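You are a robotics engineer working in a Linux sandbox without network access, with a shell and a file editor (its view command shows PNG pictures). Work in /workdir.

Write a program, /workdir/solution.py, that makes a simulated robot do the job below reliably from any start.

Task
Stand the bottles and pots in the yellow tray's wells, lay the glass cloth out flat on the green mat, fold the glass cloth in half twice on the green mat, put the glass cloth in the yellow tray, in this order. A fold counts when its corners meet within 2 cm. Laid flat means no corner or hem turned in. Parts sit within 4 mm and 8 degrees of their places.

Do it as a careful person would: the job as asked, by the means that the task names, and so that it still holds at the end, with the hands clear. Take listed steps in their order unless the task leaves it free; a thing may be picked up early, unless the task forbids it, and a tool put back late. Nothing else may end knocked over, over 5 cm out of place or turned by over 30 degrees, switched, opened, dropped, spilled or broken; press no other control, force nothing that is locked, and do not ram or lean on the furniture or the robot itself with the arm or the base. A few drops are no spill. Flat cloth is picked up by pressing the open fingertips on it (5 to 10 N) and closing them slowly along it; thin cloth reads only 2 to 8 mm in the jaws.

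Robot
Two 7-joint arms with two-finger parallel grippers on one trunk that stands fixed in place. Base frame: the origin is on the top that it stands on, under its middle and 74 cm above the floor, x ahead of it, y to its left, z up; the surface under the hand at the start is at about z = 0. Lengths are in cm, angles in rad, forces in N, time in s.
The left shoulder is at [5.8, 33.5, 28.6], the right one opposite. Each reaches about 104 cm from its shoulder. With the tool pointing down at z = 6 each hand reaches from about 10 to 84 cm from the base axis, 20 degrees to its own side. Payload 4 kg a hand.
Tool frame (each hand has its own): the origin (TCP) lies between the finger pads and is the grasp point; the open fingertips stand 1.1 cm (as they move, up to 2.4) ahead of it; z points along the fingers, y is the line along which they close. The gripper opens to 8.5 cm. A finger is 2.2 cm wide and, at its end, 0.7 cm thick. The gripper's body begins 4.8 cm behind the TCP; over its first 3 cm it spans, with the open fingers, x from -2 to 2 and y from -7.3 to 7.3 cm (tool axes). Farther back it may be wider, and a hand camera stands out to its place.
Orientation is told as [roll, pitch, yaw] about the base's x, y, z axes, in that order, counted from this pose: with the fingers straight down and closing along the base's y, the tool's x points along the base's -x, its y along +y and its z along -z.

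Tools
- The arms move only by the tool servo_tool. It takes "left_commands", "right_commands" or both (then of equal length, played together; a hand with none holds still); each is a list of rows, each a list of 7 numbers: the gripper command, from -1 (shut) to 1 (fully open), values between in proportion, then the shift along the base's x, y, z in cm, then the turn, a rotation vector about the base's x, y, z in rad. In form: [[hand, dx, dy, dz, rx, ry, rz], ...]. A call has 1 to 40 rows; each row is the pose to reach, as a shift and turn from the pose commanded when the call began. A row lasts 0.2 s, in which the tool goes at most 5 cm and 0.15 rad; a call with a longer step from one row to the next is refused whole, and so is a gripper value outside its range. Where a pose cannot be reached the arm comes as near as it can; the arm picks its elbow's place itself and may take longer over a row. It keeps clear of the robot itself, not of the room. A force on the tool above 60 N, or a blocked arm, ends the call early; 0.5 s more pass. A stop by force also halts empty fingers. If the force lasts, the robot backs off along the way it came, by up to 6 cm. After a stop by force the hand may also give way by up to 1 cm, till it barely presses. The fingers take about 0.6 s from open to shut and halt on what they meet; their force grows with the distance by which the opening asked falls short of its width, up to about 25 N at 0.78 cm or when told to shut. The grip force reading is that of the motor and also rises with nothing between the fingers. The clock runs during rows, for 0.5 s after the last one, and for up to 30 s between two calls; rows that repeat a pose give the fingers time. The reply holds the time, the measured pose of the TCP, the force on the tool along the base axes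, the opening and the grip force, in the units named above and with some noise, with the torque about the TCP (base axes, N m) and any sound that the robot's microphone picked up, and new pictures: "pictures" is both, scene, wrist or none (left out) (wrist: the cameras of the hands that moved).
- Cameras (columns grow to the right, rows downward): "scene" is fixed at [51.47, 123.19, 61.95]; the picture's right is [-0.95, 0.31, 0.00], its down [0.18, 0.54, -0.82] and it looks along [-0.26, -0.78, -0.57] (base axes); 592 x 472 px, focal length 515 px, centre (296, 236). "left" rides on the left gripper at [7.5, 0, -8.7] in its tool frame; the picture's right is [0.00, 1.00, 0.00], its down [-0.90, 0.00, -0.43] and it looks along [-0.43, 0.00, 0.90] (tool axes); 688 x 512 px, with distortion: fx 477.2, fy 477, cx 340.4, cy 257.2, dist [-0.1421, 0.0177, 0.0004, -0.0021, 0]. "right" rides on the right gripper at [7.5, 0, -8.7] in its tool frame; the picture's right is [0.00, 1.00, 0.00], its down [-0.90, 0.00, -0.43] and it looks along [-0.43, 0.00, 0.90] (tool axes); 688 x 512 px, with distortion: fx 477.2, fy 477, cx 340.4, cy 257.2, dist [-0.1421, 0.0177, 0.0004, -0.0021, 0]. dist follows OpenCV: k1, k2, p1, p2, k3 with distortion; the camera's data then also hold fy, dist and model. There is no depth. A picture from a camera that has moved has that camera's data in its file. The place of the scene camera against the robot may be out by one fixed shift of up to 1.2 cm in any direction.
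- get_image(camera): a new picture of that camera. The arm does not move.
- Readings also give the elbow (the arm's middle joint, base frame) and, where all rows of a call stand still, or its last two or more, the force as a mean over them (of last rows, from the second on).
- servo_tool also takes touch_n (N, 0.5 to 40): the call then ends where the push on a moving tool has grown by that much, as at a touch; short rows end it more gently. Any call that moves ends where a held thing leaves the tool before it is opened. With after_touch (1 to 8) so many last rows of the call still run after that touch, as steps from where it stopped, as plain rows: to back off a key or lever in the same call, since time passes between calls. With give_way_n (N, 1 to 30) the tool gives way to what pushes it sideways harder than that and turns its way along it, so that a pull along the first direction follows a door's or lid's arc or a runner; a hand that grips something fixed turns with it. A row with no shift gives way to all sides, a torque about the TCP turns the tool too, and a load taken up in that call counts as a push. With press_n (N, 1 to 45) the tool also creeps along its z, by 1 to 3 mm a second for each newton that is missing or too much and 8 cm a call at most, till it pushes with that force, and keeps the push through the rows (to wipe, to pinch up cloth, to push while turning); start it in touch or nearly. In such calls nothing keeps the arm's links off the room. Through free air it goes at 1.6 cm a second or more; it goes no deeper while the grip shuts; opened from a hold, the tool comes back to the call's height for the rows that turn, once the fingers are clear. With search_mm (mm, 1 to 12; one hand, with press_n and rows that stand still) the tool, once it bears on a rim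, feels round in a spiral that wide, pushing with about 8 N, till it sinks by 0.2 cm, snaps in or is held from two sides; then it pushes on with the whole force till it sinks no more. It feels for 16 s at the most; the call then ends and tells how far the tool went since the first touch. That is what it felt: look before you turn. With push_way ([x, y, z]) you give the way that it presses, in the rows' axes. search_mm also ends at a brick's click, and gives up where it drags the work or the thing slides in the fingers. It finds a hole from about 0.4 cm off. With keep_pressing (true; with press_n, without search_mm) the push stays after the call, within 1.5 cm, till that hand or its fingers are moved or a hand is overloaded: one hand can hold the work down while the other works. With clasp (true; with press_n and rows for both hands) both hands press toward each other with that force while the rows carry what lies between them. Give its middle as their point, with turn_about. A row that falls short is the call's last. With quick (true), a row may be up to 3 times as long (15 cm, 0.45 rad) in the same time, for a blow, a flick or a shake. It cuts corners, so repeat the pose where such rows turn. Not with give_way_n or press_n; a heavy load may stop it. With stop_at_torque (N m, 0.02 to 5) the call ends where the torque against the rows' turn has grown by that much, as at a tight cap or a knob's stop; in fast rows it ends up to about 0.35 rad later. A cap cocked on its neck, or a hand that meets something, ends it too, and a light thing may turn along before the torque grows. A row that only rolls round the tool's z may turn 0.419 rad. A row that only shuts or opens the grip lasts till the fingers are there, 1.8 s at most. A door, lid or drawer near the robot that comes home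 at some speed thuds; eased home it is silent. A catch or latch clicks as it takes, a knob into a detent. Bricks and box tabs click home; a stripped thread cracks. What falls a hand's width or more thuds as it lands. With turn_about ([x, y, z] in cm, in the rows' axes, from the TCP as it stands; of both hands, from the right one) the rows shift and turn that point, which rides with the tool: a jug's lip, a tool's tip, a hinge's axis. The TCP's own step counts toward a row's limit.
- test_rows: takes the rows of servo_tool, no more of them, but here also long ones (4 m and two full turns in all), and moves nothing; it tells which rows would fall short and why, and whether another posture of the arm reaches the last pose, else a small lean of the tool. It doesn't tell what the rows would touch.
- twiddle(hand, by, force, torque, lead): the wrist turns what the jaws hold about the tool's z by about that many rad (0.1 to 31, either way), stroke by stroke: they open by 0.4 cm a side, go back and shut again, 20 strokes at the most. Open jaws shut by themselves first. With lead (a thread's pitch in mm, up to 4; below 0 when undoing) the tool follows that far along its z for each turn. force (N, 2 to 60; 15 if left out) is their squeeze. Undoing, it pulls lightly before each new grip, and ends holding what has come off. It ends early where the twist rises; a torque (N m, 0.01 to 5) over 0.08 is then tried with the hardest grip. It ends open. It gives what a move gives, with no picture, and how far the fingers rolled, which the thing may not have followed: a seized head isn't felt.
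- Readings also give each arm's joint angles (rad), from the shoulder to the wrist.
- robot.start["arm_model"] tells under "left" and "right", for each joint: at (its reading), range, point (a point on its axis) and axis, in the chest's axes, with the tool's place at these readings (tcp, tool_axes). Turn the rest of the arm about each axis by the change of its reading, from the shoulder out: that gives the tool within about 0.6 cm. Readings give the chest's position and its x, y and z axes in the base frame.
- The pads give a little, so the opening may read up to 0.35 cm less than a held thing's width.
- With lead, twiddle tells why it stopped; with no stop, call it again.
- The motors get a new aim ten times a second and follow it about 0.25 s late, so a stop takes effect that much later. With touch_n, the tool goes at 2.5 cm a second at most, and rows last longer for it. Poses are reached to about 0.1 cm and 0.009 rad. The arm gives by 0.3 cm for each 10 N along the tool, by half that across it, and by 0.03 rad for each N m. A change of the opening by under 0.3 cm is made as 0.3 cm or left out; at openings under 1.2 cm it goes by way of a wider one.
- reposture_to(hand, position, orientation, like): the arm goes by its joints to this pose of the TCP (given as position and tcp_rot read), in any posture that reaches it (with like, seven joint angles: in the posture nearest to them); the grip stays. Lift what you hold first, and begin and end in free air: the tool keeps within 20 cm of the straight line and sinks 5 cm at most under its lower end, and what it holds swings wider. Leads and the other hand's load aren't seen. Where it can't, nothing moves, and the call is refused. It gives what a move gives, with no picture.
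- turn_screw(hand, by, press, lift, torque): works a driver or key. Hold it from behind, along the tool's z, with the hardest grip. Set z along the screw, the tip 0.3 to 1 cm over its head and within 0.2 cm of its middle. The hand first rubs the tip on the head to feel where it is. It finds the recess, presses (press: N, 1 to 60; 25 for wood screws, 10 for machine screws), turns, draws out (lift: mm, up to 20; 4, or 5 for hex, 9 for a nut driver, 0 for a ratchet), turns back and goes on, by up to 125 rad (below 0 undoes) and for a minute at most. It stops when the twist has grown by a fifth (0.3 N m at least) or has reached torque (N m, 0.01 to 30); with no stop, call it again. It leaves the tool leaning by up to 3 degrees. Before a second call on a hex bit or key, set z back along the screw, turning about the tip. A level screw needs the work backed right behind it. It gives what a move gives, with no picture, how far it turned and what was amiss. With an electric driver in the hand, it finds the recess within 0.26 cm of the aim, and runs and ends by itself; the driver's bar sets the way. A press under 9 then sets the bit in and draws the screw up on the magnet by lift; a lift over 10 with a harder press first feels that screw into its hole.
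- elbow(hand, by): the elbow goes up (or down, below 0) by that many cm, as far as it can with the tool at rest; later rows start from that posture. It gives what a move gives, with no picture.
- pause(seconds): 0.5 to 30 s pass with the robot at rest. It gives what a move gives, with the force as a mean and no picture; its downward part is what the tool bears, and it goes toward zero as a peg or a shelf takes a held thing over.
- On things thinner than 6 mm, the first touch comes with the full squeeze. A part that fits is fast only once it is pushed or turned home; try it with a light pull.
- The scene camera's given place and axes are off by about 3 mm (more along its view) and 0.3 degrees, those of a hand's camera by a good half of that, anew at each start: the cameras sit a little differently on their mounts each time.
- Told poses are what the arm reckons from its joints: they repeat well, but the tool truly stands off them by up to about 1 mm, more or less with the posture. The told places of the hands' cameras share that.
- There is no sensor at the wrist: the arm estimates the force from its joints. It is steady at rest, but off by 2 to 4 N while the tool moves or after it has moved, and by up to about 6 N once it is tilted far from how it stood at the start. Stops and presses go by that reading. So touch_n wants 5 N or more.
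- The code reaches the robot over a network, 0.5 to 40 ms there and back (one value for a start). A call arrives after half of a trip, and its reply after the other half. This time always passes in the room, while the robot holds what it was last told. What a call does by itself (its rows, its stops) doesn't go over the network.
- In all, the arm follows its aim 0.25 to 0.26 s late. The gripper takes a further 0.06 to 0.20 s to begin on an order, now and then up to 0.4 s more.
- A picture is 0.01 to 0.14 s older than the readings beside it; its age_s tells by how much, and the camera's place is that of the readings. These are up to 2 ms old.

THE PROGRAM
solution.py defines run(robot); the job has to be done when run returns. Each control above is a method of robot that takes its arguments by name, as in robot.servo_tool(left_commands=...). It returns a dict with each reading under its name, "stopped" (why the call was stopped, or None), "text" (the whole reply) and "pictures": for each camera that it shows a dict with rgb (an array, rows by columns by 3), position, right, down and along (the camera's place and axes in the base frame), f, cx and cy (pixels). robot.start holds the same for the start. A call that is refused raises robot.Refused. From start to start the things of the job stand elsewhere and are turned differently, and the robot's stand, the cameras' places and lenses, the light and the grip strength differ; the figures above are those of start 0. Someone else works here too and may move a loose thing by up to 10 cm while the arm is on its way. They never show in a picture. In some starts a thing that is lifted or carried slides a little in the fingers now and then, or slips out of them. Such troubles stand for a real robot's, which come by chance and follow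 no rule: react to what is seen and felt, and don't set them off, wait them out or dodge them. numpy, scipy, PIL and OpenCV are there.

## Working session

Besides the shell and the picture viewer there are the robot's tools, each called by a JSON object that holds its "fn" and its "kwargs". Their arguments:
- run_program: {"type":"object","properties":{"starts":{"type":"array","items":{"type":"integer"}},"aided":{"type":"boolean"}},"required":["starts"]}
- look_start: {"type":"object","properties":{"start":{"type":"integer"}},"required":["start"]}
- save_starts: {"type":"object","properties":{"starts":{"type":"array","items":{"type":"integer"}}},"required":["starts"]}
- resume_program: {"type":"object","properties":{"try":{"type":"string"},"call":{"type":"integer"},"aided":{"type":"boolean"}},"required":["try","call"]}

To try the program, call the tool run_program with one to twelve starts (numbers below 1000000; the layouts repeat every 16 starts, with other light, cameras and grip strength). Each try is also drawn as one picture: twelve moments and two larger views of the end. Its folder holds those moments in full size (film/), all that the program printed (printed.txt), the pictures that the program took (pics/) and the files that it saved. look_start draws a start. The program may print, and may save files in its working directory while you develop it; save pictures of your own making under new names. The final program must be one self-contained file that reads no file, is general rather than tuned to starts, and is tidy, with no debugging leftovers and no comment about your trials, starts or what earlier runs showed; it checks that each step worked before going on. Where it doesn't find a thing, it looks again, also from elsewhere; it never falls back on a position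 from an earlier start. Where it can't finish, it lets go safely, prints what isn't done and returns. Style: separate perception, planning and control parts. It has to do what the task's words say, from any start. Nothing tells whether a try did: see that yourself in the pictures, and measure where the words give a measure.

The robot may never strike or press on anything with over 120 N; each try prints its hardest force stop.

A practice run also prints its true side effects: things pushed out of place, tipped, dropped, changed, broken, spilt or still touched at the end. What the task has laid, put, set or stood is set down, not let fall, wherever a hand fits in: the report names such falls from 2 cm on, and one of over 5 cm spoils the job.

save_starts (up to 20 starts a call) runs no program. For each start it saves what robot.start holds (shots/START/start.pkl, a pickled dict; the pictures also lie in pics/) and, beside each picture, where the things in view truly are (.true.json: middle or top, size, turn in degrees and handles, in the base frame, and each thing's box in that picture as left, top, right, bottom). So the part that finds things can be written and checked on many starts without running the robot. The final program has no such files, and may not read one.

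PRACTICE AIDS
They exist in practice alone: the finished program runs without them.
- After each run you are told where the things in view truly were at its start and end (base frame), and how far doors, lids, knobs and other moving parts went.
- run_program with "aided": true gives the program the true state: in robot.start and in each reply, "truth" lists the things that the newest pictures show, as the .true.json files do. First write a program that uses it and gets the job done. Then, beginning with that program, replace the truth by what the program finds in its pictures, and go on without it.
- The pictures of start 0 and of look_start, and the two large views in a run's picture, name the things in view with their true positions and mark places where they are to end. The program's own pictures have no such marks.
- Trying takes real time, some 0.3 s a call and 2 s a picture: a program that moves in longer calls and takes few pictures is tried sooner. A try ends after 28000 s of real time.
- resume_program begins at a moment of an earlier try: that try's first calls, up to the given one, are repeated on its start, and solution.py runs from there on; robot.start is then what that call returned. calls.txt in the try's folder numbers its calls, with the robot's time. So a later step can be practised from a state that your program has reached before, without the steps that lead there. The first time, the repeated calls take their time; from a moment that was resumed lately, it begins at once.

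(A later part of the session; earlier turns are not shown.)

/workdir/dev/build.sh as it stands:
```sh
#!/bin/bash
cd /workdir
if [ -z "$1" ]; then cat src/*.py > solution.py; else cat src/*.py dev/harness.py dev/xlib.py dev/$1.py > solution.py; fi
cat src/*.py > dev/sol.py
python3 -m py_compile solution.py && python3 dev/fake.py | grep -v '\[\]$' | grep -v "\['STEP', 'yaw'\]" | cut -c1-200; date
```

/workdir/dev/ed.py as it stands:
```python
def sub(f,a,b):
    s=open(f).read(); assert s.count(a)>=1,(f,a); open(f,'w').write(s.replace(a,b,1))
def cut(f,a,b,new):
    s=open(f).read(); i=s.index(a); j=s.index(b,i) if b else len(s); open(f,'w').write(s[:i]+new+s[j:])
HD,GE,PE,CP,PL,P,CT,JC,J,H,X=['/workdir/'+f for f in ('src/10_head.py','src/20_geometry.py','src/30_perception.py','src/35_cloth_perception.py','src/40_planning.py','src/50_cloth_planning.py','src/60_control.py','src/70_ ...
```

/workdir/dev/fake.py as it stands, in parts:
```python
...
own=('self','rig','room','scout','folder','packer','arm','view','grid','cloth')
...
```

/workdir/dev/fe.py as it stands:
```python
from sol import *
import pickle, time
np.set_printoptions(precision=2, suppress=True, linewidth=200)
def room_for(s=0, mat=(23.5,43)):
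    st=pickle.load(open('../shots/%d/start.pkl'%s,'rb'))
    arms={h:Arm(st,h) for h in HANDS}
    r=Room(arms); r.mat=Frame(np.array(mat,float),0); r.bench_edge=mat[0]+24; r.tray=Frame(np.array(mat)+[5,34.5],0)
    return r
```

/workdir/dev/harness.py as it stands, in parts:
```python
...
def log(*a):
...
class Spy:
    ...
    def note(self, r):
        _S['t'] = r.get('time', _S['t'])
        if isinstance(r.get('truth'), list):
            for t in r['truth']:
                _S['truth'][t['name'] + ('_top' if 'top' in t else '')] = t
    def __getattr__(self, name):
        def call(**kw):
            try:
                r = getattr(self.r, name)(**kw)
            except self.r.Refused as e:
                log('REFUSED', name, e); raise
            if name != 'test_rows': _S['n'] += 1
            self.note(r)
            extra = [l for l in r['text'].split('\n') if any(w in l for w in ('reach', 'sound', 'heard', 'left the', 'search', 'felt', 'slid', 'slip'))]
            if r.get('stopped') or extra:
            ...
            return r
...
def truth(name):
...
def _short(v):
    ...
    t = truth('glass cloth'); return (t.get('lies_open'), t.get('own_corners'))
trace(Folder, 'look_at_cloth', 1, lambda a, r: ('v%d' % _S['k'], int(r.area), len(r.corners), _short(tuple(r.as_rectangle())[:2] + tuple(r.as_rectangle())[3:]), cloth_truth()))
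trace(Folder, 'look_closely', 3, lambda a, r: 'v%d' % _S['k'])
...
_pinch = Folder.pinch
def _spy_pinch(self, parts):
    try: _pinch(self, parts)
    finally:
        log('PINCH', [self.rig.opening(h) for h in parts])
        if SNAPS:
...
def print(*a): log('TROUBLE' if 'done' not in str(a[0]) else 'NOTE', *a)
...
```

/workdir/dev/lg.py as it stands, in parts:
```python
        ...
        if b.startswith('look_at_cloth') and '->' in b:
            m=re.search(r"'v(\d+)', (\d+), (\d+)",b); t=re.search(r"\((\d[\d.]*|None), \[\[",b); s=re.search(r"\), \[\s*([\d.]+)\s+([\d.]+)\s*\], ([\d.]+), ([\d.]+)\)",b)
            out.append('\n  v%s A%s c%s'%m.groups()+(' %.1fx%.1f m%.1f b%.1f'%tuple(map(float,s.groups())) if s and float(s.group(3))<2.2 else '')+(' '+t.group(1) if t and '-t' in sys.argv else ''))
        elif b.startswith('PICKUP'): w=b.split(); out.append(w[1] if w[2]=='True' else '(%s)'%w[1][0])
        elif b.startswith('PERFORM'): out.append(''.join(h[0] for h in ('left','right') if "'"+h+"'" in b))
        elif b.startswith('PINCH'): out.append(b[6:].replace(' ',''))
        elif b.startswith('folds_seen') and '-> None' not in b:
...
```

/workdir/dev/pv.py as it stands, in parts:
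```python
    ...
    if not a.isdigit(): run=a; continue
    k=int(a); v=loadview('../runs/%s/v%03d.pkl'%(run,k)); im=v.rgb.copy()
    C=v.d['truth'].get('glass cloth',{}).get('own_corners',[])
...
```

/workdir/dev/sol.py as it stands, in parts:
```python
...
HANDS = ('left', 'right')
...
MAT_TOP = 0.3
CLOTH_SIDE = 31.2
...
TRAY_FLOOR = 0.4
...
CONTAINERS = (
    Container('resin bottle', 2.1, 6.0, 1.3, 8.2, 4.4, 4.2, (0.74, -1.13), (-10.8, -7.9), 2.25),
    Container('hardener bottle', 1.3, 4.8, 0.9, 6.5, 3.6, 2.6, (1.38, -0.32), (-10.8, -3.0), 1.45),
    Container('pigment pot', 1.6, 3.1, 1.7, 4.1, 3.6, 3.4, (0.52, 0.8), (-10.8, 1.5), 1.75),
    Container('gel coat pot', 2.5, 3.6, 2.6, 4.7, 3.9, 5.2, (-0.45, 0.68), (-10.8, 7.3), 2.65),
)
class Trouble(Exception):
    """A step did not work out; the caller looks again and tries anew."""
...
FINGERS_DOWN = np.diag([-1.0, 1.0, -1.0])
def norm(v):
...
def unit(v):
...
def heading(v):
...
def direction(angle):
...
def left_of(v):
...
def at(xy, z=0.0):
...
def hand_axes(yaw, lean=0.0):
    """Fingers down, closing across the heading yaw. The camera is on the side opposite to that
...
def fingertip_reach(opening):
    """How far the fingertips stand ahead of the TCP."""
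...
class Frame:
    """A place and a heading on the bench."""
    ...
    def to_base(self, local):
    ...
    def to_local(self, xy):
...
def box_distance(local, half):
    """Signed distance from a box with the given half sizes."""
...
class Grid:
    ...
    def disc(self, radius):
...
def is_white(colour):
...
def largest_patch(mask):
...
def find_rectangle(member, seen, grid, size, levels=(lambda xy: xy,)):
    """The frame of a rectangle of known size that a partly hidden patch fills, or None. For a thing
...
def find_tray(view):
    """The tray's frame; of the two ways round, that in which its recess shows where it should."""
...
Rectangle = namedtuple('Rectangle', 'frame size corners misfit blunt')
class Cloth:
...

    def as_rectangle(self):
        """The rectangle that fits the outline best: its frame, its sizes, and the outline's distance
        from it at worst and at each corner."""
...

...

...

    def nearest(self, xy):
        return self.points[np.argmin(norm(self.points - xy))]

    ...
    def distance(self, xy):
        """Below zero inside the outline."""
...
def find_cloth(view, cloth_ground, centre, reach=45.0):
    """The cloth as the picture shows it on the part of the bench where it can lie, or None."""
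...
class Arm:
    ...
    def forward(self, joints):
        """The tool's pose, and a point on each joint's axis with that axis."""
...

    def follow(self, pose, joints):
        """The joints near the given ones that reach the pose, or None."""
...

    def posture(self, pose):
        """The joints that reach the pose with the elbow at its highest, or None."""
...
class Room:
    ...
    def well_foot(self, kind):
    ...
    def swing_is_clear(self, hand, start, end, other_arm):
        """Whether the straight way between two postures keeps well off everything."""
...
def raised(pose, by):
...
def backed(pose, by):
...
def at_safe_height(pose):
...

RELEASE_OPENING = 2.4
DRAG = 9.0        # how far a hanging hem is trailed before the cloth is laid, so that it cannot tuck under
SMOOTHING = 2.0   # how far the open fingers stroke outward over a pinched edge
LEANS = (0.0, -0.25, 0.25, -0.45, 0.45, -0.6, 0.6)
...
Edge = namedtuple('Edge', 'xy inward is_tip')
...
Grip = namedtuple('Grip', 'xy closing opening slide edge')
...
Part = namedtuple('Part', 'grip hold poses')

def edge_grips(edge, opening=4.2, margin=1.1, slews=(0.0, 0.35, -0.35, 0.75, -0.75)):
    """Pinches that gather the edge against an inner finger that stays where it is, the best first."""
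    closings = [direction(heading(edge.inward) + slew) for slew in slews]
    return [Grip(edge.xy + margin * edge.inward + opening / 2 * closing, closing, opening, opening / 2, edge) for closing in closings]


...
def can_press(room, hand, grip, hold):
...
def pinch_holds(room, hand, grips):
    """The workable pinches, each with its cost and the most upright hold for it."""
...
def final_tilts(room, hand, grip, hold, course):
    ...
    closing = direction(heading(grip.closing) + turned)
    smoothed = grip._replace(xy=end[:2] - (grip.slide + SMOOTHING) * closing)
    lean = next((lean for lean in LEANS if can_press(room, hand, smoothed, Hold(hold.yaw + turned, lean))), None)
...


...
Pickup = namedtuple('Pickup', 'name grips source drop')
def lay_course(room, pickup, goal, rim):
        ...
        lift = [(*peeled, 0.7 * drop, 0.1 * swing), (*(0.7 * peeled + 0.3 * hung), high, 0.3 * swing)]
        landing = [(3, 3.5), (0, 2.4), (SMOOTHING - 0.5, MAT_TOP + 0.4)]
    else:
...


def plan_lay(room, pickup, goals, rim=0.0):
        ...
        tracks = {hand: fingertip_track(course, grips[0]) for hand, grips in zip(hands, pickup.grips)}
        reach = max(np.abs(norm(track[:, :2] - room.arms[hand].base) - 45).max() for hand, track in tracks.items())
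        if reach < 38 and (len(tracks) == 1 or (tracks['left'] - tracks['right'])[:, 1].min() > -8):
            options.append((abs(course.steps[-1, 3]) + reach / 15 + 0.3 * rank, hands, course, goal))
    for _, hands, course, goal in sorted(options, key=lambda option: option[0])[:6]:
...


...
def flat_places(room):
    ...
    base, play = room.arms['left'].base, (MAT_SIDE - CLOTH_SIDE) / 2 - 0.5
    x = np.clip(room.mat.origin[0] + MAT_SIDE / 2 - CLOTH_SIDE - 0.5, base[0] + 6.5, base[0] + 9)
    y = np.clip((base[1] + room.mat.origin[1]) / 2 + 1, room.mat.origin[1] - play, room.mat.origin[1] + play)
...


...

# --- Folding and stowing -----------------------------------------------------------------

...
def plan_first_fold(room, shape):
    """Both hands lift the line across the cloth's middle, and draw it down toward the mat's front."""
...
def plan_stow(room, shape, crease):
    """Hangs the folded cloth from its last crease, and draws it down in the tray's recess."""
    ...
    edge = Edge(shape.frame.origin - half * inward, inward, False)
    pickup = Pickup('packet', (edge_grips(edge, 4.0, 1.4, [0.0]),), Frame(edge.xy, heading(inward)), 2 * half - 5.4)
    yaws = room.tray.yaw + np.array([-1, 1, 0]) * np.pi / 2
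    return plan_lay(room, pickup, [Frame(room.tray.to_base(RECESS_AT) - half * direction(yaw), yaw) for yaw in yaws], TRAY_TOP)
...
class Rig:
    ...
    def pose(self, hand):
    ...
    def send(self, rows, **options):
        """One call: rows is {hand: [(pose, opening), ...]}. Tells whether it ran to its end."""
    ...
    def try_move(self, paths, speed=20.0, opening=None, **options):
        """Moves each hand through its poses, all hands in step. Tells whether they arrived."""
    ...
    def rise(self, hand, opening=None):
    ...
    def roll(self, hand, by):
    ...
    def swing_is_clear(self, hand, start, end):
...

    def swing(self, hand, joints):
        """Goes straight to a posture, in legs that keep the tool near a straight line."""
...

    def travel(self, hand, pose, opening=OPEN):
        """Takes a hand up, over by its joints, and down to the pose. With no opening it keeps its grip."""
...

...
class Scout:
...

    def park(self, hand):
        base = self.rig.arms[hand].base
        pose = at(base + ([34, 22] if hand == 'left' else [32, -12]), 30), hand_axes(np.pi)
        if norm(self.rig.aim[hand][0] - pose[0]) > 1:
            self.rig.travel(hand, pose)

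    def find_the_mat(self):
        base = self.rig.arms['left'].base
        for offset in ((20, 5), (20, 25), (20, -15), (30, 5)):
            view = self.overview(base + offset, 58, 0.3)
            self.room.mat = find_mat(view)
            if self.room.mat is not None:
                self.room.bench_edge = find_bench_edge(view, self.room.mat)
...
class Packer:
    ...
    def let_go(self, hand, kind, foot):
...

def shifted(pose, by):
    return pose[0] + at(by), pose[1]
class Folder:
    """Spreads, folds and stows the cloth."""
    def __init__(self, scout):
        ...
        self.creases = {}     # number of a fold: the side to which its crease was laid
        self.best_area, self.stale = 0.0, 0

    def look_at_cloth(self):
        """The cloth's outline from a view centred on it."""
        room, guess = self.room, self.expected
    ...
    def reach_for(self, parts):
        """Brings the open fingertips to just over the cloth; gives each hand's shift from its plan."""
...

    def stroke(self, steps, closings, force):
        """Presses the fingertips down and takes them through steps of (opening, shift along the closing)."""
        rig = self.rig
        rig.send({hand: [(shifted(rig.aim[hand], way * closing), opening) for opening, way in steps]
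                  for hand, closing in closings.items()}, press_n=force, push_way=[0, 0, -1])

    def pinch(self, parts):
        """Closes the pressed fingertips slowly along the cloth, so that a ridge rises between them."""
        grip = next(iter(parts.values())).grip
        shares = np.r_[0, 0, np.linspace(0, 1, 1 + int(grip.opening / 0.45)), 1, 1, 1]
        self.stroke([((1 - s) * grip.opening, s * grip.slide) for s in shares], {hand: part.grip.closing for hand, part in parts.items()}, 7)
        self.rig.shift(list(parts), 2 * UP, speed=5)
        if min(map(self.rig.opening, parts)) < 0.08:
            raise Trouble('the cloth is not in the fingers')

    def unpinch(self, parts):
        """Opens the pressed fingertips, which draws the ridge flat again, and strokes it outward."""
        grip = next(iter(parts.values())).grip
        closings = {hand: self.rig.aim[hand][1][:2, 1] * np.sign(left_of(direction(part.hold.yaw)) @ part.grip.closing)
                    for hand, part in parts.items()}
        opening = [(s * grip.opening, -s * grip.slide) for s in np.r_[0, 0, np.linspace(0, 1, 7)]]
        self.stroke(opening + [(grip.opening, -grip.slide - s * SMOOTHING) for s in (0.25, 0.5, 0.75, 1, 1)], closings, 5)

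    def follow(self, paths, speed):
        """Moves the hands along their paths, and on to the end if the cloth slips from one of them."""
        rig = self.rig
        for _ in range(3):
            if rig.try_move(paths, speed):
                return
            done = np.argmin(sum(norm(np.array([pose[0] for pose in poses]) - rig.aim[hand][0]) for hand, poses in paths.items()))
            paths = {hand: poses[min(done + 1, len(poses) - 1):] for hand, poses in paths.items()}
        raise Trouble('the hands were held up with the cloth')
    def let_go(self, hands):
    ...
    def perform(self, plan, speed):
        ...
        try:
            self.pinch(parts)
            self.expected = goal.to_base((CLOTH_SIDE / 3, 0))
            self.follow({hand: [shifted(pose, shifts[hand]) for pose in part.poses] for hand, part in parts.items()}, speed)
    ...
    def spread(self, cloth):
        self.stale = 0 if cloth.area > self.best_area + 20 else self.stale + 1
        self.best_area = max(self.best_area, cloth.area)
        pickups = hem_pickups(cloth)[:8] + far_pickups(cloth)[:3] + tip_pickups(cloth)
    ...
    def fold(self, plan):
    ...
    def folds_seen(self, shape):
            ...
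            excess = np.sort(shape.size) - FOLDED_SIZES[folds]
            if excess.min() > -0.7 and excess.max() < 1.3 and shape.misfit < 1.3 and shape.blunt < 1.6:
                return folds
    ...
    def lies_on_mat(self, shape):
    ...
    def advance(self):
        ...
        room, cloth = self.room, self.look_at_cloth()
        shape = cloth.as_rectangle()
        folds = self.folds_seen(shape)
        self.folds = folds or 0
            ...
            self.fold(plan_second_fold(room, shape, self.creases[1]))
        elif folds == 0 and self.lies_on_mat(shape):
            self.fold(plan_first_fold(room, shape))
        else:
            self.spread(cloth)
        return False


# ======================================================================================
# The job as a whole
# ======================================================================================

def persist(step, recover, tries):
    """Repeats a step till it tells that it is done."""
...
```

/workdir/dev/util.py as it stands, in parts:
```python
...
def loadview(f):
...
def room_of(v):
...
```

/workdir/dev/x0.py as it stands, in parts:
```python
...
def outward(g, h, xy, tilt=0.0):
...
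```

View /tmp/m.png

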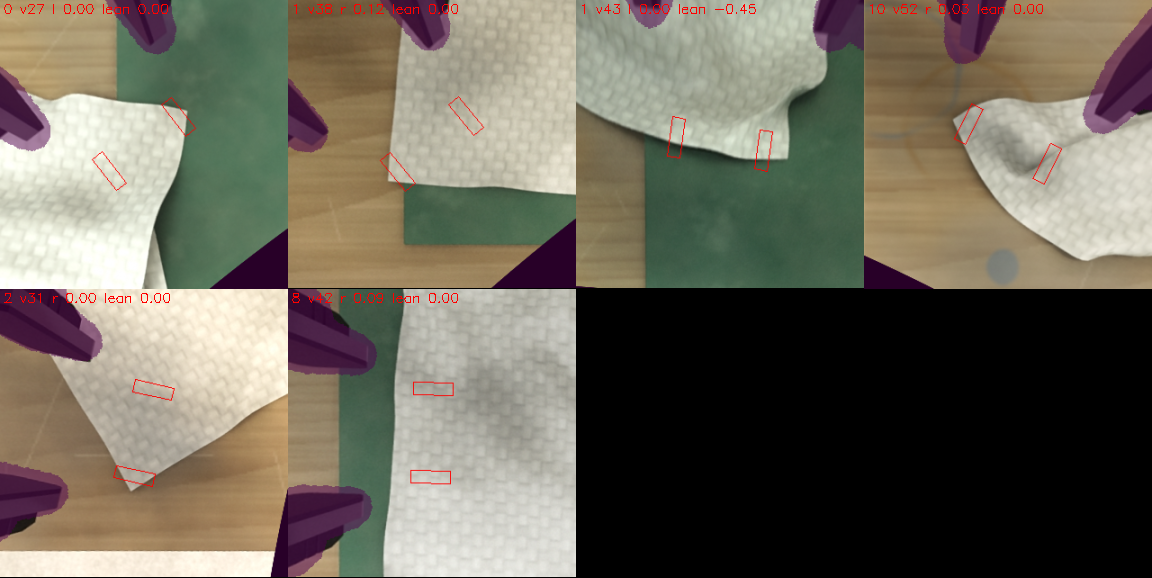

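```bash
cd /workdir; grep -E "look_at_cloth|PERFORM|PINCH" runs/026_start2/log.txt | tail -11 | sed 's/look_at_cloth () -> cloth//' | cut -c1-270; sed -n 1,130p src/30_perception.py | sed -n 75,130p; grep -n "def find_tray" -A32 src/30_perception.py
```

```text
[243 497/725] PINCH [0.15, 0.25]
[257 532/797]  ('v42', 980, 3, '(F([28.32 38.46] -0.010), [31.27 31.5 ], 0.72, 1.02)', (0.97, [[13.0, 54.7, 0.4], [43.4, 53.3, 0.7], [43.7, 23.2, 0.4], [13.2, 23.5, 0.6]]))
[257 532/798] PERFORM {'left': ('[28.45 51.86]', '(4.70, 0.00)', '[40.65 52.24  3.87]', '[-0.48  0.  ]'), 'right': ('[28.18 25.06]', '(4.70, 0.00)', '[40.64 24.78  4.07]', '[-0.47  0.28]')}
[268 570/864] PINCH [0.21, 0.21]
[280 596/913]  ('v45', 494, 4, '(F([33.41 38.59] 0.004), [15.56 31.94], 0.73, 0.91)', (0.49, [[25.8, 54.6, 0.4], [27.4, 54.0, 0.5], [26.4, 23.1, 0.6], [26.6, 24.0, 0.8]]))
[280 596/914] PERFORM {'left': ('[31.51 38.58]', '(-3.14, 0.00)', '[32.13 48.81  3.87]', '[-0.   -0.48]')}
[287 611/941] PINCH [0.36]
[294 627/1000]  ('v47', 252, 3, '(F([34.14 43.03] 0.019), [16.09 15.77], 0.70, 1.02)', (0.26, [[26.1, 36.2, 0.4], [28.0, 35.8, 0.5], [27.0, 35.7, 0.7], [27.8, 36.0, 1.0]]))
[296 636/1008] PERFORM {'left': ('[34.05 47.51]', '(0.02, 0.00)', '[32.75 78.18  3.1 ]', '[0. 0.]')}
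[306 657/1051] PINCH [0.25]
[315 680/1104]  ('v50', 255, 4, '(F([31.09 75.01] -0.103), [15.87 16.09], 0.75, 0.66)', (0.27, [[22.3, 67.9, 1.5], [23.1, 68.4, 1.3], [22.5, 73.4, 1.6], [23.9, 72.9, 1.1]]))
    def top_map(self, grid, z):
        """Hues and brightness on the level plane at z, and which cells of it are seen."""
        pixel = self.project(np.dstack([grid.xy, np.full(grid.xy.shape[:2], z)])).astype(np.float32)
        colour = cv2.remap(self.colour, pixel, None, cv2.INTER_LINEAR, borderMode=cv2.BORDER_REPLICATE)
        return colour, cv2.remap(self.clear, pixel, None, cv2.INTER_NEAREST) > 0

    def hide(self, balls, depth=np.inf):
        """Marks as unseen what lies behind those balls (rows of x, y, z, radius) that are nearer than depth."""
        ring = np.linspace(0, 2 * np.pi, 12, endpoint=False)[:, None]
        for *centre, radius in balls:
            sight = centre - self.eye
            distance = norm(sight)
            if sight @ self.axes[2] < 0.4 * distance or not 1.3 * radius < distance < depth + radius:
                continue
            across = unit(np.cross(sight, self.axes[1]))
            spokes = np.cos(ring) * across + np.sin(ring) * np.cross(sight / distance, across)
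            rim = centre + 1.04 * radius / np.sqrt(1 - (radius / distance) ** 2) * spokes
            cv2.fillConvexPoly(self.clear, cv2.convexHull(np.round(self.project(rim)).astype(np.int32)), 0)

    def green_colour(self):
        """The mat's colour in this picture, if enough of it shows."""
        green = (self.clear > 0) & (self.colour[..., 0] < -0.15) & (self.colour[..., 1] < -0.04)
        return np.median(self.colour[green], axis=0) if green.mean() > 0.03 else None

    def balance(self, mat_colour):
        """Takes the camera's colour cast out; what is blown out counts as white."""
        self.colour = (self.colour - mat_colour).astype(np.float32)
        self.colour[self.rgb[..., 1] > 247, :2] = CLOTH_HUE


def is_green(colour):
    return norm(colour[..., :2]) < 0.17


def is_yellow(colour):
    return (colour[..., 1] < -0.33) & (np.abs(colour[..., 0] - 0.48) < 0.2)


def woodiness(colour):
    """0 for the hue of white things, 1 for the hue of the bench."""
    span = WOOD_HUE - CLOTH_HUE
    return (colour[..., :2] - CLOTH_HUE) @ span / (span @ span)


def is_white(colour):
    return (norm(colour[..., :2] - CLOTH_HUE) < 0.16) & (colour[..., 2] > -0.7)


def is_wood(colour):
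    return norm(colour[..., :2] - WOOD_HUE) < 0.13


def largest_patch(mask):
    count, labels, stats, _ = cv2.connectedComponentsWithStats(mask.astype(np.uint8))
    return labels == 1 + np.argmax(stats[1:, cv2.CC_STAT_AREA]) if count > 1 else mask

235:def find_tray(view):
236-    """The tray's frame; of the two ways round, that in which its recess shows where it should."""
237-    grid = Grid.around(view.eye[:2] - [15, 0], np.array([40, 45]), 0.15)
238-    colour, seen = view.top_map(grid, TRAY_TOP)
239-    yellow = cv2.morphologyEx(is_yellow(colour).astype(np.uint8), cv2.MORPH_CLOSE, grid.disc(0.6)) > 0
240-    tray = find_rectangle(yellow, seen, grid, TRAY_SIZE, (lambda xy: xy, lambda xy: view.lift(xy, TRAY_TOP, 0.1)))
241-    if tray is None or grid.value_at(seen, tray.to_base(Grid.around((0, 0), TRAY_SIZE / 2, 1.0).xy)).mean() < 0.75:
242-        return None
243-
244-    def unevenness(frame):
245-        spots = frame.to_base([(-10.8, y) for y in np.arange(-9.5, 9.5, 0.15)])
246-        values = grid.value_at(colour, spots)[grid.value_at(seen, spots)]
247-        return norm(np.diff(values[::3], axis=0)).mean() if len(values) > 20 else 0.03
248-
249-    return max(tray, Frame(tray.origin, wrap(tray.yaw + np.pi)), key=unevenness)
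250-
251-
252-def is_body(colour, kind):
253-    hue, want = colour[..., :2] - CLOTH_HUE, np.array(kind.hue)
254-    along = hue @ unit(want)
255-    return (along > 0.2 * norm(want) + 0.42 * (want[1] < 0)) & (np.abs(cross2(hue, unit(want))) < 0.08 + 0.22 * along)
256-
257-
258-def body_share(view, kind, xy):
259-    """How much of the side that a container at xy turns to the camera has that container's colour."""
260-    angles, heights = np.meshgrid(heading(view.eye[:2] - xy) + np.linspace(-1, 1, 15), np.linspace(0.3, kind.shoulder, 24))
261-    side = np.dstack([xy[0] + kind.radius * np.cos(angles), xy[1] + kind.radius * np.sin(angles), heights])
262-    colour = cv2.remap(view.colour, view.project(side).astype(np.float32), None, cv2.INTER_LINEAR)
263-    return is_body(colour, kind).mean()
264-
265-
266-def find_standing(view, kind, on_bench, cloth):
267-    """Where a container stands: a white cap of its size over a body of its colour."""
```

```bash
cd /workdir; sed -n 131,200p src/30_perception.py; grep -n "def border_of" -A16 src/3*.py | head -30
```

```text
def border_of(patch, seen, grid):
    """Points on a patch's outer border, and whether each has a free view on both sides."""
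    contour = max(cv2.findContours(patch.astype(np.uint8), cv2.RETR_EXTERNAL, cv2.CHAIN_APPROX_NONE)[0], key=len)
    points = grid.to_xy(contour[:, 0])
    free = cv2.erode(seen.astype(np.uint8), grid.disc(0.5), borderValue=0)
    return points, grid.value_at(free, points) > 0


def find_rectangle(member, seen, grid, size, levels=(lambda xy: xy,)):
    """The frame of a rectangle of known size that a partly hidden patch fills, or None. For a thing
    with height, the levels take the patch's border to its foot and to its top."""
    patch = largest_patch(cv2.morphologyEx((member & seen).astype(np.uint8), cv2.MORPH_OPEN, grid.disc(0.25)))
    if patch.sum() * grid.step ** 2 < 0.25 * size[0] * size[1]:
        return None
    points, free = border_of(patch, seen, grid)
    votes = cv2.resize(np.where(patch, 1.0, -1.0 * seen).astype(np.float32), None, fx=0.25, fy=0.25,
                       interpolation=cv2.INTER_AREA)
    window = Grid.around((0, 0), norm(size) / 2, 4 * grid.step)
    best = (-np.inf, None)
    for yaw in np.arange(-np.pi / 2, np.pi / 2, 0.05):
        inside = box_distance(Frame(np.zeros(2), yaw).to_local(window.xy), size / 2) < 0
        _, score, _, where = cv2.minMaxLoc(cv2.filter2D(votes, -1, inside.astype(np.float32),
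                                                        borderType=cv2.BORDER_CONSTANT))
        best = max(best, (score, (*grid.to_xy(4 * np.array(where) + 1.5), yaw)), key=lambda item: item[0])

    def misfit(v):
        return np.min([box_distance(Frame(v[:2], v[2]).to_local(level(points[free])), size / 2) for level in levels], 0)

    if free.sum() * grid.step < size[1]:
        return None
    fit = least_squares(misfit, best[1], loss='cauchy', f_scale=0.25, x_scale=[1, 1, 0.05])
    return Frame(fit.x[:2], fit.x[2]) if np.mean(np.abs(fit.fun) < 0.5) > 0.5 else None


def find_mat(view):
    grid = Grid.around(view.eye[:2] - [15, 0], np.array([45, 55]), 0.2)
    colour, seen = view.top_map(grid, MAT_TOP)
    mat = find_rectangle(is_green(colour), seen, grid, np.array([MAT_SIDE, MAT_SIDE]))
    return mat and Frame(mat.origin, wrap(4 * mat.yaw) / 4)


def find_bench_edge(view, mat):
    """The x at which the bench ends beyond the mat."""
    grid = Grid(mat.origin + [MAT_SIDE / 2 + 0.5, -15], mat.origin + [MAT_SIDE / 2 + 15, 15], 0.1)
    colour, seen = view.top_map(grid, 0.0)
    hue = np.median(colour[..., :2], axis=1)
    off_bench = (norm(hue - np.median(hue[3:15], axis=0)) > 0.07) | (seen.mean(1) < 0.5)
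    off_bench[:10] = False
    return grid.xy[np.argmax(off_bench) if off_bench.any() else -1, 0, 0]


def board_votes(view, mat):
    """How well the picture agrees with each of BOARD_PLACES: the face pale, the bench round it bare."""
    local = Grid((-2.75, -BOARD_WIDTH / 2 - 3.5), (2, BOARD_WIDTH / 2 + 4), 1.0).xy.reshape(-1, 2)
    on_face = (local[:, 0] < 0) & (np.abs(local[:, 1]) < BOARD_WIDTH / 2)
    spots = np.array([mat.to_base(place.to_base(local)) for place in BOARD_PLACES])
    heights = np.broadcast_to(np.where(on_face, -local[:, 0] * np.tan(BOARD_SLOPE), 0), spots.shape[:2])
    pale = np.pad(np.where(is_wood(view.colour) | is_green(view.colour), -1, is_white(view.colour)) * view.clear.astype(int), 1)
    pixel = np.clip(np.round(view.project(np.dstack([spots, heights]))).astype(int) + 1, 0, np.array(pale.shape[::-1]) - 1)
    return pale[pixel[..., 1], pixel[..., 0]] @ np.where(on_face, 1, -1)


def circle_scores(view, grid, z, radius, bright):
    """How clearly (0 to 1) a level circle, bright or dark, shows round each cell. Of a bright
    one, a cap, the rim away from the camera counts most."""
    colour, seen = view.top_map(grid, z)
    shade = colour[..., 2] + colour[..., 1].clip(max=CLOTH_HUE[1]) if bright else -colour[..., 2]
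    slope = np.stack(np.gradient(cv2.GaussianBlur(shade.astype(np.float32), (0, 0), max(0.04 / grid.step, 0.6)), grid.step), -1)
    slope *= (seen / (norm(slope) + 1.0))[..., None]
src/30_perception.py:132:def border_of(patch, seen, grid):
src/30_perception.py-133-    """Points on a patch's outer border, and whether each has a free view on both sides."""
src/30_perception.py-134-    contour = max(cv2.findContours(patch.astype(np.uint8), cv2.RETR_EXTERNAL, cv2.CHAIN_APPROX_NONE)[0], key=len)
src/30_perception.py-135-    points = grid.to_xy(contour[:, 0])
src/30_perception.py-136-    free = cv2.erode(seen.astype(np.uint8), grid.disc(0.5), borderValue=0)
src/30_perception.py-137-    return points, grid.value_at(free, points) > 0
src/30_perception.py-138-
src/30_perception.py-139-
src/30_perception.py-140-def find_rectangle(member, seen, grid, size, levels=(lambda xy: xy,)):
src/30_perception.py-141-    """The frame of a rectangle of known size that a partly hidden patch fills, or None. For a thing
src/30_perception.py-142-    with height, the levels take the patch's border to its foot and to its top."""
src/30_perception.py-143-    patch = largest_patch(cv2.morphologyEx((member & seen).astype(np.uint8), cv2.MORPH_OPEN, grid.disc(0.25)))
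src/30_perception.py-144-    if patch.sum() * grid.step ** 2 < 0.25 * size[0] * size[1]:
src/30_perception.py-145-        return None
src/30_perception.py-146-    points, free = border_of(patch, seen, grid)
src/30_perception.py-147-    votes = cv2.resize(np.where(patch, 1.0, -1.0 * seen).astype(np.float32), None, fx=0.25, fy=0.25,
src/30_perception.py-148-                       interpolation=cv2.INTER_AREA)
```

```bash
cd /workdir/dev; mkdir -p ../old/src_026; cp ../src/* ../old/src_026/; python3 - <<'E'
from ed import *
sub(PE,"""    tray = find_rectangle(yellow, seen""","""    if yellow.any():
        hull = cv2.convexHull(cv2.findNonZero(largest_patch(yellow).astype(np.uint8)))
        covered = cv2.dilate(is_white(colour).astype(np.uint8), grid.disc(0.6))
        yellow |= cv2.fillConvexPoly(np.zeros_like(covered), hull, 1) & covered > 0
    tray = find_rectangle(yellow, seen""")
# control: fall back on rows, other arm first
cut(CT,"    def swing(self, hand, joints):","    def travel(",'''    def way_is_clear(self, hand, pose):
        joints = self.arms[hand].posture(at_safe_height(pose))
        return joints is not None and self.swing_is_clear(hand, self.joints(hand), joints)

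    def reposture(self, hand, joints):
        """One leg of a swing; by plain rows where the robot finds no way of its own."""
        arm, now = self.arms[hand], self.joints(hand)
        position, axes = arm.forward(joints)[0]
        angles = Rotation.from_matrix(axes @ FINGERS_DOWN).as_euler('xyz')
        try:
            self.state = self.robot.reposture_to(hand=hand, position=position.tolist(), orientation=angles.tolist(), like=joints.tolist())
            self.aim[hand] = self.pose(hand)
        except self.robot.Refused:
            if self.swing_is_clear(hand, now, joints):
                self.try_move({hand: [arm.forward(step)[0] for step in np.linspace(now, joints, 9)[1:]]})
        if norm(self.aim[hand][0] - position) > 1:
            raise Trouble(f'the {hand} arm found no way')

    def swing(self, hand, joints):
        """Goes straight to a posture, in legs that keep the tool near a straight line."""
        arm, now = self.arms[hand], self.joints(hand)
        rolled = np.r_[now[:6], joints[6]]
        if abs(joints[6] - now[6]) > 1 and self.swing_is_clear(hand, now, rolled) and self.swing_is_clear(hand, rolled, joints):
            self.roll(hand, (joints[6] - now[6]) * np.sign(arm.pivots[6] @ arm.tool[1][:, 2]))
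        for step in np.linspace(self.joints(hand), joints, 2 + int(np.abs(joints - now)[:6].max() / 1.2))[1:]:
            self.reposture(hand, step)

''')
cut(JC,"    def park(self, hand):","    def find_the_mat",'''    def park(self, hand):
        """Takes a hand out to its own side; the other one goes first if it bars the way."""
        rig, other = self.rig, HANDS[hand == HANDS[0]]
        poses = {name: (at(rig.arms[name].base + out, 30), hand_axes(np.pi)) for name, out in zip(HANDS, ([34, 22], [32, -12]))}
        if norm(rig.aim[hand][0] - poses[hand][0]) > 1:
            rig.rise(hand)
            rig.rise(other)
            if not rig.way_is_clear(hand, poses[hand]) and rig.way_is_clear(other, poses[other]):
                rig.travel(other, poses[other])
            rig.travel(hand, poses[hand])

''')
# planning
sub(P,"def edge_grips(edge, opening=4.2, margin=1.1, slews=(0.0, 0.35, -0.35, 0.75, -0.75)):\n    \"\"\"Pinches that gather the edge against an inner finger that stays where it is, the best first.\"\"\"\n",
 "def edge_grips(edge, opening=4.2, margin=None, slews=(0.0, 0.35, -0.35, 0.75, -0.75)):\n    \"\"\"Pinches that gather the edge against an inner finger that stays where it is, the best first.\"\"\"\n    margin = margin or MARGIN\n")
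sub(P,"RELEASE_OPENING = 2.4\n","RELEASE_OPENING = 2.4\nMARGIN = 1.1\n")
sub(P,"""        reach = max(np.abs(norm(track[:, :2] - room.arms[hand].base) - 45).max() for hand, track in tracks.items())
        if reach < 38 and (len(tracks) == 1 or (tracks['left'] - tracks['right'])[:, 1].min() > -8):
            options.append((abs(course.steps[-1, 3]) + reach / 15 + 0.3 * rank, hands, course, goal))""",
"""        reach = np.array([norm(track[:, :2] - room.arms[hand].base) for hand, track in tracks.items()])
        crossed = len(tracks) == 2 and (tracks['left'] - tracks['right'])[:, 1].min() < -8
        if reach.max() < 83 and np.all(reach > 12 + 0.3 * course.steps[:, 2]) and not crossed:
            options.append((abs(course.steps[-1, 3]) + np.abs(reach - 45).max() / 15 + 0.3 * rank, hands, course, goal))""")
sub(P,"base[0] + 6.5, base[0] + 9)","base[0] + 5.5, base[0] + 8.5)")
sub(P,"""# --- Folding and stowing""","""def plan_ironing(room, cloth, corner):
    \"\"\"A stroke from inside out over a bunched corner, with the inner finger holding the cloth down.\"\"\"
    inward = unit(cloth.centre - corner)
    edge = Edge(cloth.nearest(corner), inward, False)
    for hand in sorted(HANDS, key=lambda hand: hand == 'right'):
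        grips = [Grip(corner + 6.0 * inward, direction(heading(inward) + slew), 1.3, 0.0, edge) for slew in (0.0, 0.3, -0.3)]
        for _, grip, hold in sorted(pinch_holds(room, hand, grips), key=lambda option: option[0]):
            if can_press(room, hand, grip._replace(xy=grip.xy - (IRONING - 1.3) / 2 * grip.closing, opening=IRONING), hold):
                return {hand: Part(grip, hold, [])}
    return None


# --- Folding and stowing""")
sub(P,"LEANS =","IRONING = 8.0     # how far the fingers open when they stroke over a corner\nLEANS =")
# job
cut(J,"    def stroke(self","    def follow(",'''    def stroke(self, steps, closings, force):
        """Presses the fingertips down and takes them through steps of (opening, shift along the closing)."""
        rig = self.rig
        rig.send({hand: [(backed(shifted(rig.aim[hand], way * closing), min(0, fingertip_reach(opening) - fingertip_reach(steps[0][0]))), opening)
                         for opening, way in steps] for hand, closing in closings.items()}, press_n=force, push_way=[0, 0, -1])

    def pinch(self, parts):
        """Closes the pressed fingertips slowly along the cloth, so that a ridge rises between them.
        Tells whether each hand has it."""
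        grip = next(iter(parts.values())).grip
        shares = np.r_[0, 0, np.linspace(0, 1, 1 + int(grip.opening / 0.45)), 1, 1, 1]
        self.stroke([((1 - s) * grip.opening, s * grip.slide) for s in shares], {hand: part.grip.closing for hand, part in parts.items()}, PINCH_FORCE)
        return min(map(self.rig.opening, parts)) > 0.08

    def unpinch(self, parts):
        """Opens the pressed fingertips, which draws the ridge flat again, and strokes an edge outward."""
        grip = next(iter(parts.values())).grip
        closings = {hand: self.rig.aim[hand][1][:2, 1] * np.sign(left_of(direction(part.hold.yaw)) @ part.grip.closing)
                    for hand, part in parts.items()}
        steps = [(s * grip.opening, -s * grip.slide) for s in np.r_[0, 0, np.linspace(0, 1, 1 + int(grip.opening / 0.65))]]
        self.stroke(steps + [(grip.opening, -grip.slide - s * SMOOTHING * (grip.slide > 0)) for s in (0.25, 0.5, 0.75, 1, 1)], closings, 5)

    def iron(self, parts):
        """Strokes one fingertip out over a corner while the other holds the cloth."""
        self.reach_for(parts)
        (hand, part), = parts.items()
        openings = np.linspace(part.grip.opening, IRONING, 11)[[0, 0, *range(11), 10, 10]]
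        self.stroke([(opening, (part.grip.opening - opening) / 2) for opening in openings], {hand: part.grip.closing}, 6)
        self.let_go([hand])

''')
sub(J,"def shifted(","PINCH_FORCE = 7\n\n\ndef shifted(")
sub(J,"""            self.pinch(parts)
            self.expected""","""            if not self.pinch(parts):
                self.unpinch(parts)
                raise Trouble('the cloth is not in the fingers')
            self.rig.try_move({hand: [raised(self.rig.aim[hand], 2)] for hand in parts}, speed=5)
            if min(map(self.rig.opening, parts)) < 0.08 or self.rig.state['stopped']:
                self.rig.try_move({hand: [raised(part.poses[0], -2.5)] for hand, part in parts.items()}, speed=5)
                self.unpinch(parts)
                raise Trouble('the cloth slid out of the fingers')
            self.expected""")
sub(J,"""        self.stale = 0 if cloth.area > self.best_area + 20 else self.stale + 1
""","""        self.stale = 0 if cloth.area > min(self.best_area + 20, 0.92 * CLOTH_SIDE ** 2) else self.stale + 1
        self.ironed = []
""")
sub(J,"        self.best_area, self.stale = 0.0, 0\n\n","        self.best_area, self.stale = 0.0, 0\n        self.ironed = []      # the corners that were stroked since the cloth was last laid\n\n")
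sub(J,"shape.misfit < 1.3 and shape.blunt < 1.6:","shape.misfit < 1.3 + 1.2 * (folds == 0) and shape.blunt.max() < 1.6 + 2.0 * (folds == 0):")
sub(J,"""        elif folds == 0 and self.lies_on_mat(shape):
            self.fold(plan_first_fold(room, shape))
""","""        elif folds == 0 and self.lies_on_mat(shape):
            bunched = [corner for corner, blunt in zip(shape.corners, shape.blunt)
                       if blunt > 0.75 and sum(norm(corner - done) < 5 for done in self.ironed) < 1 + (blunt > 1.1)]
            parts = next(filter(None, (plan_ironing(room, cloth, corner) for corner in bunched)), None)
            if parts:
                self.ironed.append(next(iter(parts.values())).grip.edge.xy)
                self.iron(parts)
            elif shape.blunt.max() < 1.2 and shape.misfit < 1.2:
                self.fold(plan_first_fold(room, shape))
            else:
                self.spread(cloth)
""")
sub(J,"        shape = cloth.as_rectangle()\n","        shape = cloth.as_rectangle(room.bench_edge)\n")
cut(CP,"    def as_rectangle(self):","    def nearest(",'''    def as_rectangle(self, bench_edge):
        """The rectangle that fits the outline best: its frame, its sizes, and the outline's distance
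        from it at worst and at each corner. A flat cloth's front hem may be cut off at the bench's edge."""
        points = self.points[self.sure]
        centre, size, degrees = cv2.minAreaRect(self.points.astype(np.float32))
        cut_off = min(size) > CLOTH_SIDE - 3 and np.mean(self.points[:, 0] > bench_edge - 0.9) > 0.05

        def misfit(v):
            return np.r_[box_distance(Frame(v[:2], v[2]).to_local(points), v[3:] / 2), cut_off * 3 * (v[3] - v[4])]

        fit = least_squares(misfit, [*centre, np.radians(degrees), *size], loss='soft_l1', f_scale=0.2)
        quarters = round(fit.x[2] / (np.pi / 2))
        frame, size = Frame(fit.x[:2], fit.x[2] - quarters * np.pi / 2), np.roll(fit.x[3:], quarters)
        corners = frame.to_base(size / 2 * [(-1, -1), (1, -1), (1, 1), (-1, 1)])
        blunt = [self.distance(np.minimum(corner, [bench_edge - 0.3, np.inf])) for corner in corners]
        return Rectangle(frame, size, corners, np.abs(fit.fun[:-1]).max(), np.array(blunt))

''')
# harness
sub(H,"_short(tuple(r.as_rectangle())[:2] + tuple(r.as_rectangle())[3:])","_short(tuple(r.as_rectangle(a[0].room.bench_edge))[:2] + tuple(r.as_rectangle(a[0].room.bench_edge))[3:])")
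sub(H,"    try: _pinch(self, parts)\n","    try: return _pinch(self, parts)\n")
sub(H,"log('REFUSED', name, e); raise","log('REFUSED', name, e, kw if name != 'servo_tool' else '', _S.get('joints')); raise")
sub(H,"        _S['t'] = r.get('time', _S['t'])\n","        _S['t'] = r.get('time', _S['t'])\n        if 'left_joint angles' in r: _S['joints'] = r['left_joint angles'], r['right_joint angles']\n")
open(H,'a').write('''
_iron = Folder.iron
def _spy_iron(self, parts):
    log('IRON', {h: (_short(p.grip.xy), _short(p.hold)) for h, p in parts.items()}); _iron(self, parts)
Folder.iron = _spy_iron
import os as _os, re as _re
_m = _re.search(r'start(\\d+)', _os.getcwd()); START = int(_m.group(1)) if _m else -1
''')
sub('lg.py',r"""s=re.search(r"\), \[\s*([\d.]+)\s+([\d.]+)\s*\], ([\d.]+), ([\d.]+)\)",b)""",r"""s=re.search(r"\), \[\s*([\d.]+)\s+([\d.]+)\s*\], ([\d.]+), \[?([^\])]*)\]?\)",b)""")
sub('lg.py',"""' %.1fx%.1f m%.1f b%.1f'%tuple(map(float,s.groups())) if s and float(s.group(3))<2.2""","""' %.1fx%.1f m%.1f b'%tuple(map(float,s.groups()[:3]))+'/'.join('%.1f'%float(x) for x in s.group(4).split()) if s and float(s.group(3))<2.5""")
sub('lg.py',"        elif b.startswith('PINCH')","        elif b.startswith('IRON'): out.append('iron-'+b[7]+re.sub(r'\\s+',' ',b.split(\"'\")[3]))\n        elif b.startswith('PINCH')")
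E
cat > e9.py <<'E'
from util import *
from fe import *
import sol
for run,k in (('026_start2',50),('026_start2',51),('026_start2',52),('026_start10',32),('026_start10',35),('026_start10',38),('026_start10',41),('026_start1',37),('026_start2',42),('026_start8',40)):
    v=loadview('../runs/%s/v%03d.pkl'%(run,k)); r=room_of(v)
    if k>=50: print(k, find_tray(v)); continue
    c=find_cloth(v,r.cloth_ground,np.array([28.,38])); s=c.as_rectangle(r.bench_edge); print(run,k,r.bench_edge,s.frame,s.size,'%.2f'%s.misfit,s.blunt)
    print('   ',[(p and [(h,q.hold) for h,q in p.items()]) for p in (plan_ironing(r,c,x) for x in s.corners)].__repr__().replace('np.float64','').replace('Hold','')[:330])
E
cd ..; dev/build.sh t_full; cd dev; python3 e9.py
```

```text
unused: ['do_cloth', 'scene']
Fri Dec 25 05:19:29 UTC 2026
50 Frame(origin=array([29.1, 77.2]), yaw=np.float64(-0.024250745087391987))
51 Frame(origin=array([29.1 , 77.26]), yaw=np.float64(-0.0219726228645729))
52 Frame(origin=array([29.11, 77.24]), yaw=np.float64(-0.02484658651750205))
026_start10 32 42.51728133506481 Frame(origin=array([27.76, 35.56]), yaw=np.float64(-0.011996957447456102)) [31.64 31.64] 0.34 [ 0.48  0.11  0.38 -0.06]
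    [[('left', (yaw=(2.365634579710161), lean=-0.45))], [('left', (yaw=(3.936729688157265), lean=0.0))], [('left', (yaw=(-0.8179015058633423), lean=0.0))], [('left', (yaw=(-2.3908578393554505), lean=-0.25))]]
026_start10 35 42.51728133506481 Frame(origin=array([28.12, 36.02]), yaw=np.float64(0.002299067815364546)) [31.74 31.74] 0.66 [-0.08  0.15  0.42  0.78]
    [[('left', (yaw=(2.386656413370565), lean=-0.45))], [('left', (yaw=(3.9575003850840993), lean=0.0))], [('left', (yaw=(-0.8096758491943974), lean=0.0))], [('left', (yaw=(-2.383691731993267), lean=-0.25))]]
026_start10 38 42.51728133506481 Frame(origin=array([29.12, 36.01]), yaw=np.float64(-0.021344099606323663)) [31.74 31.74] 0.71 [0.99 0.21 0.23 0.86]
    [[('left', (yaw=(2.3770340179293536), lean=-0.45))], [('left', (yaw=(3.9484540498488037), lean=0.0))], [('left', (yaw=(-0.8453305283209902), lean=0.0))], [('left', (yaw=(-2.4239387013302496), lean=-0.25))]]
026_start10 41 42.51728133506481 Frame(origin=array([27.46, 36.06]), yaw=np.float64(0.04518114799742417)) [31.54 31.54] 1.04 [0.41 0.08 0.49 1.2 ]
    [[('left', (yaw=(2.4180210651418568), lean=-0.45))], [('left', (yaw=(3.9842239346693917), lean=0.0))], [('left', (yaw=(-0.7564596125388192), lean=0.0))], [('left', (yaw=(-2.323468238619526), lean=-0.25))]]
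026_start1 37 47.80074576958225 Frame(origin=array([26.34, 32.76]), yaw=np.float64(-0.08713551654795881)) [31.38 31.51] 2.11 [2.99 0.1  0.98 1.36]
    [[('left', (yaw=(2.267008136529518), lean=-0.45))], [('left', (yaw=(3.828441548818325), lean=0.0))], [('left', (yaw=(-0.8663140107183449), lean=0.0))], [('left', (yaw=(-2.4360845040786874), lean=-0.45))]]
026_start2 42 47.74270798099897 Frame(origin=array([28.32, 38.46]), yaw=np.float64(-0.010254248477529204)) [31.28 31.51] 0.76 [0.96 0.51 1.02 0.32]
    [[('left', (yaw=(2.3503819755078283), lean=-0.45))], [('left', (yaw=(3.9151384332718857), lean=0.0))], [('left', (yaw=(-0.792847061627016), lean=0.0))], [('left', (yaw=(-2.3720976377175385), lean=-0.25))]]
026_start8 40 47.38420228876264 Frame(origin=array([27.66, 30.7 ]), yaw=np.float64(-0.03232037430528045)) [30.64 31.21] 1.26 [1.48 0.52 0.37 1.51]
    [[('left', (yaw=(2.331583268979089), lean=-0.45))], [('left', (yaw=(3.880622479805255), lean=0.0))], [('left', (yaw=(-0.8070001636445348), lean=0.0))], [('left', (yaw=(-2.392893650698419), lean=-0.45))]]
```

```bash
cd /workdir/dev; python3 - <<'E'
from ed import *
cut(P,"    for hand in sorted(HANDS, key=lambda hand: hand == 'right'):\n        grips = [Grip(corner","\n\n# --- Folding",'''    grips = [Grip(corner + 6.0 * inward, direction(heading(inward) + slew), 1.3, 0.0, edge) for slew in (0.0, 0.3, -0.3)]
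    options = [(*option, hand) for hand in HANDS for option in pinch_holds(room, hand, grips)]
    for _, grip, hold, hand in sorted(options, key=lambda option: option[0]):
        if can_press(room, hand, grip._replace(xy=grip.xy - (IRONING - grip.opening) / 2 * grip.closing, opening=IRONING), hold):
            return {hand: Part(grip, hold, [])}
    return None
''')
sub(P,"landing = [(3, 3.5), (0, 2.4), (SMOOTHING - 0.5, MAT_TOP + 0.4)]","landing = [(3, 3.5), (0, 2.4), (SMOOTHING - 0.5, MAT_TOP + 0.4)] if not rim else [(3, 4.5), (0, 3), (0, TRAY_FLOOR + 1.0)]")
sub(P,"    pickup = Pickup('packet', (edge_grips(edge, 4.0, 1.4, [0.0]),), Frame(edge.xy, heading(inward)), 2 * half - 5.4)\n","""    if STOW[0] == 'along':
        grips, drop = [Grip(edge.xy + STOW[2] * inward, left_of(inward), STOW[1], 0.0, edge)], 2 * half - 1
    else:
        grips, drop = edge_grips(edge, STOW[1], STOW[2], [0.0]), 2 * half - STOW[1] - STOW[2]
    pickup = Pickup('packet', (grips,), Frame(edge.xy, heading(inward)), drop)
""")
sub(P,"MARGIN = 1.1\n","MARGIN = 1.1\nSTOW = ('along', 5.0, 1.2)\n")
sub(J,"s * SMOOTHING * (grip.slide > 0))","s * SMOOTHING * (grip.slide > 0 and self.folds == 0))")
sub(P,"smoothed = grip._replace(xy=end[:2] - (grip.slide + SMOOTHING) * closing)","smoothed = grip._replace(xy=end[:2] - (grip.slide + SMOOTHING * (end[2] < 1)) * closing)")
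E
cat > t_var.py <<'E'
CLOTH_TRIES = 13
def _vary():
    global MARGIN, PINCH_FORCE, STOW
    key = round(truth('hardener bottle')['centre'][1] * 10)
    k = {569: 0, 732: 1, 695: 2, 848: 3, 678: 4, 628: 5, 686: 6, 681: 7}.get(key, key)
    MARGIN = (1.1, 1.9)[k % 2]; PINCH_FORCE = 8
    STOW = (('along', 5.0, 1.2), ('tall', 8.0, 1.0))[k // 2 % 2]
    log('NOTE', k, MARGIN, STOW)
_advance = Folder.advance
def _adv(self):
    if not hasattr(self, 'varied'): self.varied = True; _vary()
    return _advance(self)
_adv.__qualname__ = 'Folder.advance'
Folder.advance = _adv
E
cd ..; dev/build.sh t_var; cd dev; cat e7.py | head -30; cat > e10.py <<'E'
from util import *
from fe import *
import sol
v=loadview('../runs/026_start2/v047.pkl'); r=room_of(v); r.tray=Frame(np.array([28.5,77.5]),0)
for k in CONTAINERS: r.standing[k]=r.well_foot(k)
c=r.cloth=find_cloth(v,r.cloth_ground,np.array([34.,43])); s=c.as_rectangle(r.bench_edge)
print(v.d['truth']['hardener bottle'])
for sol.STOW in (('along',5.,1.2),('tall',8.,1.)):
    p=plan_stow(r,s,np.array([0,1.])); print(p and (p[1], p[0]['left'].hold, np.array([q[0] for q in p[0]['left'].poses])[::3].tolist()[-3:]))
E
python3 e10.py
```

```text
unused: ['do_cloth', 'scene']
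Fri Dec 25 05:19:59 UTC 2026
from fe import *
MATS=[(23.5,43),(23.5,38),(23.5,33),(18.5,38)]
def mk(mat):
    r=room_for(0,mat)
    r.board_votes[[i for i, p in enumerate(BOARD_PLACES) if abs(p.origin[0] + 26.1) < .3 and p.origin[1] == 2 and p.yaw == 0][0]] = 1
    for k in CONTAINERS: r.standing[k]=r.well_foot(k)
    return r
def rect(centre,yaw,size=(31.2,31.2)):
    c=Frame(np.array(centre,float),yaw).to_base(np.array(size)/2*[(-1,-1),(1,-1),(1,1),(-1,1)])
    b=np.vstack([np.linspace(c[i],c[(i+1)%4],200,endpoint=False) for i in range(4)])
    return Cloth(b,np.ones(len(b),bool))
def show(name,plan,t):
    if not plan: print('  ',name,'NONE %.1fs'%(time.time()-t)); return
    print('  ',name,plan[1].origin,'%.2f'%plan[1].yaw,{h[0]:'%s c%.2f lean%.2f end%s'%(p.grip.xy,heading(p.grip.closing),p.hold.lean,p.poses[-1][1][:2,2]) for h,p in plan[0].items()},'%.1fs'%(time.time()-t))
if __name__=='__main__':
  for mat in MATS:
    r=mk(mat); print(mat)
    r.cloth=c=rect((30,mat[1]-35),0.3); t=time.time(); p=plan_spreading(r,hem_pickups(c)); show('hem',p,t)
    r.cloth=c=rect(p[1].to_base((15.6,0)),0.05); t=time.time(); p2=plan_spreading(r,hem_pickups(c)); show('again',p2,t)
    t=time.time(); p=plan_first_fold(r,c.as_rectangle()); show('f1',p,t)
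    if not p: continue
    r.cloth=c=rect(p[1].to_base((5.8,0)),0.03,(15.8,31.4)); t=time.time(); p=plan_second_fold(r,c.as_rectangle(),-direction(p[1].yaw)); show('f2',p,t)
    if not p: continue
    r.cloth=c=rect(p[1].to_base((3.8,0)),0.03,(15.8,15.9)); t=time.time(); p=plan_stow(r,c.as_rectangle(),-direction(p[1].yaw)); show('stow',p,t)
{'name': 'hardener bottle', 'centre': [18.0, 74.6, 3.7], 'size': [2.6, 2.6, 6.5], 'yaw': -125.0, 'tilt': 0, 'foot_top_z': [0.4, 6.9]}
(Frame(origin=array([32.1 , 85.39]), yaw=np.float64(-1.5707963267948966)), Hold(yaw=np.float64(1.590026491735475), lean=0.0), [[31.974117242257297, 66.58368639045766, 17.464705296260274], [31.907299491074422, 73.114649145961, 12.647095093210437], [31.99368766091673, 80.99036720059757, 6.889586107798036]])
(Frame(origin=array([32.1 , 85.39]), yaw=np.float64(-1.5707963267948966)), Hold(yaw=np.float64(0.019230164940578387), lean=0.0), [[32.1174663009902, 61.63238642256691, 13.073409421806087], [32.00742551408536, 69.48327435281399, 7.668240000147831], [32.03845949107659, 73.29148437819836, 6.8973177748192835]])
```

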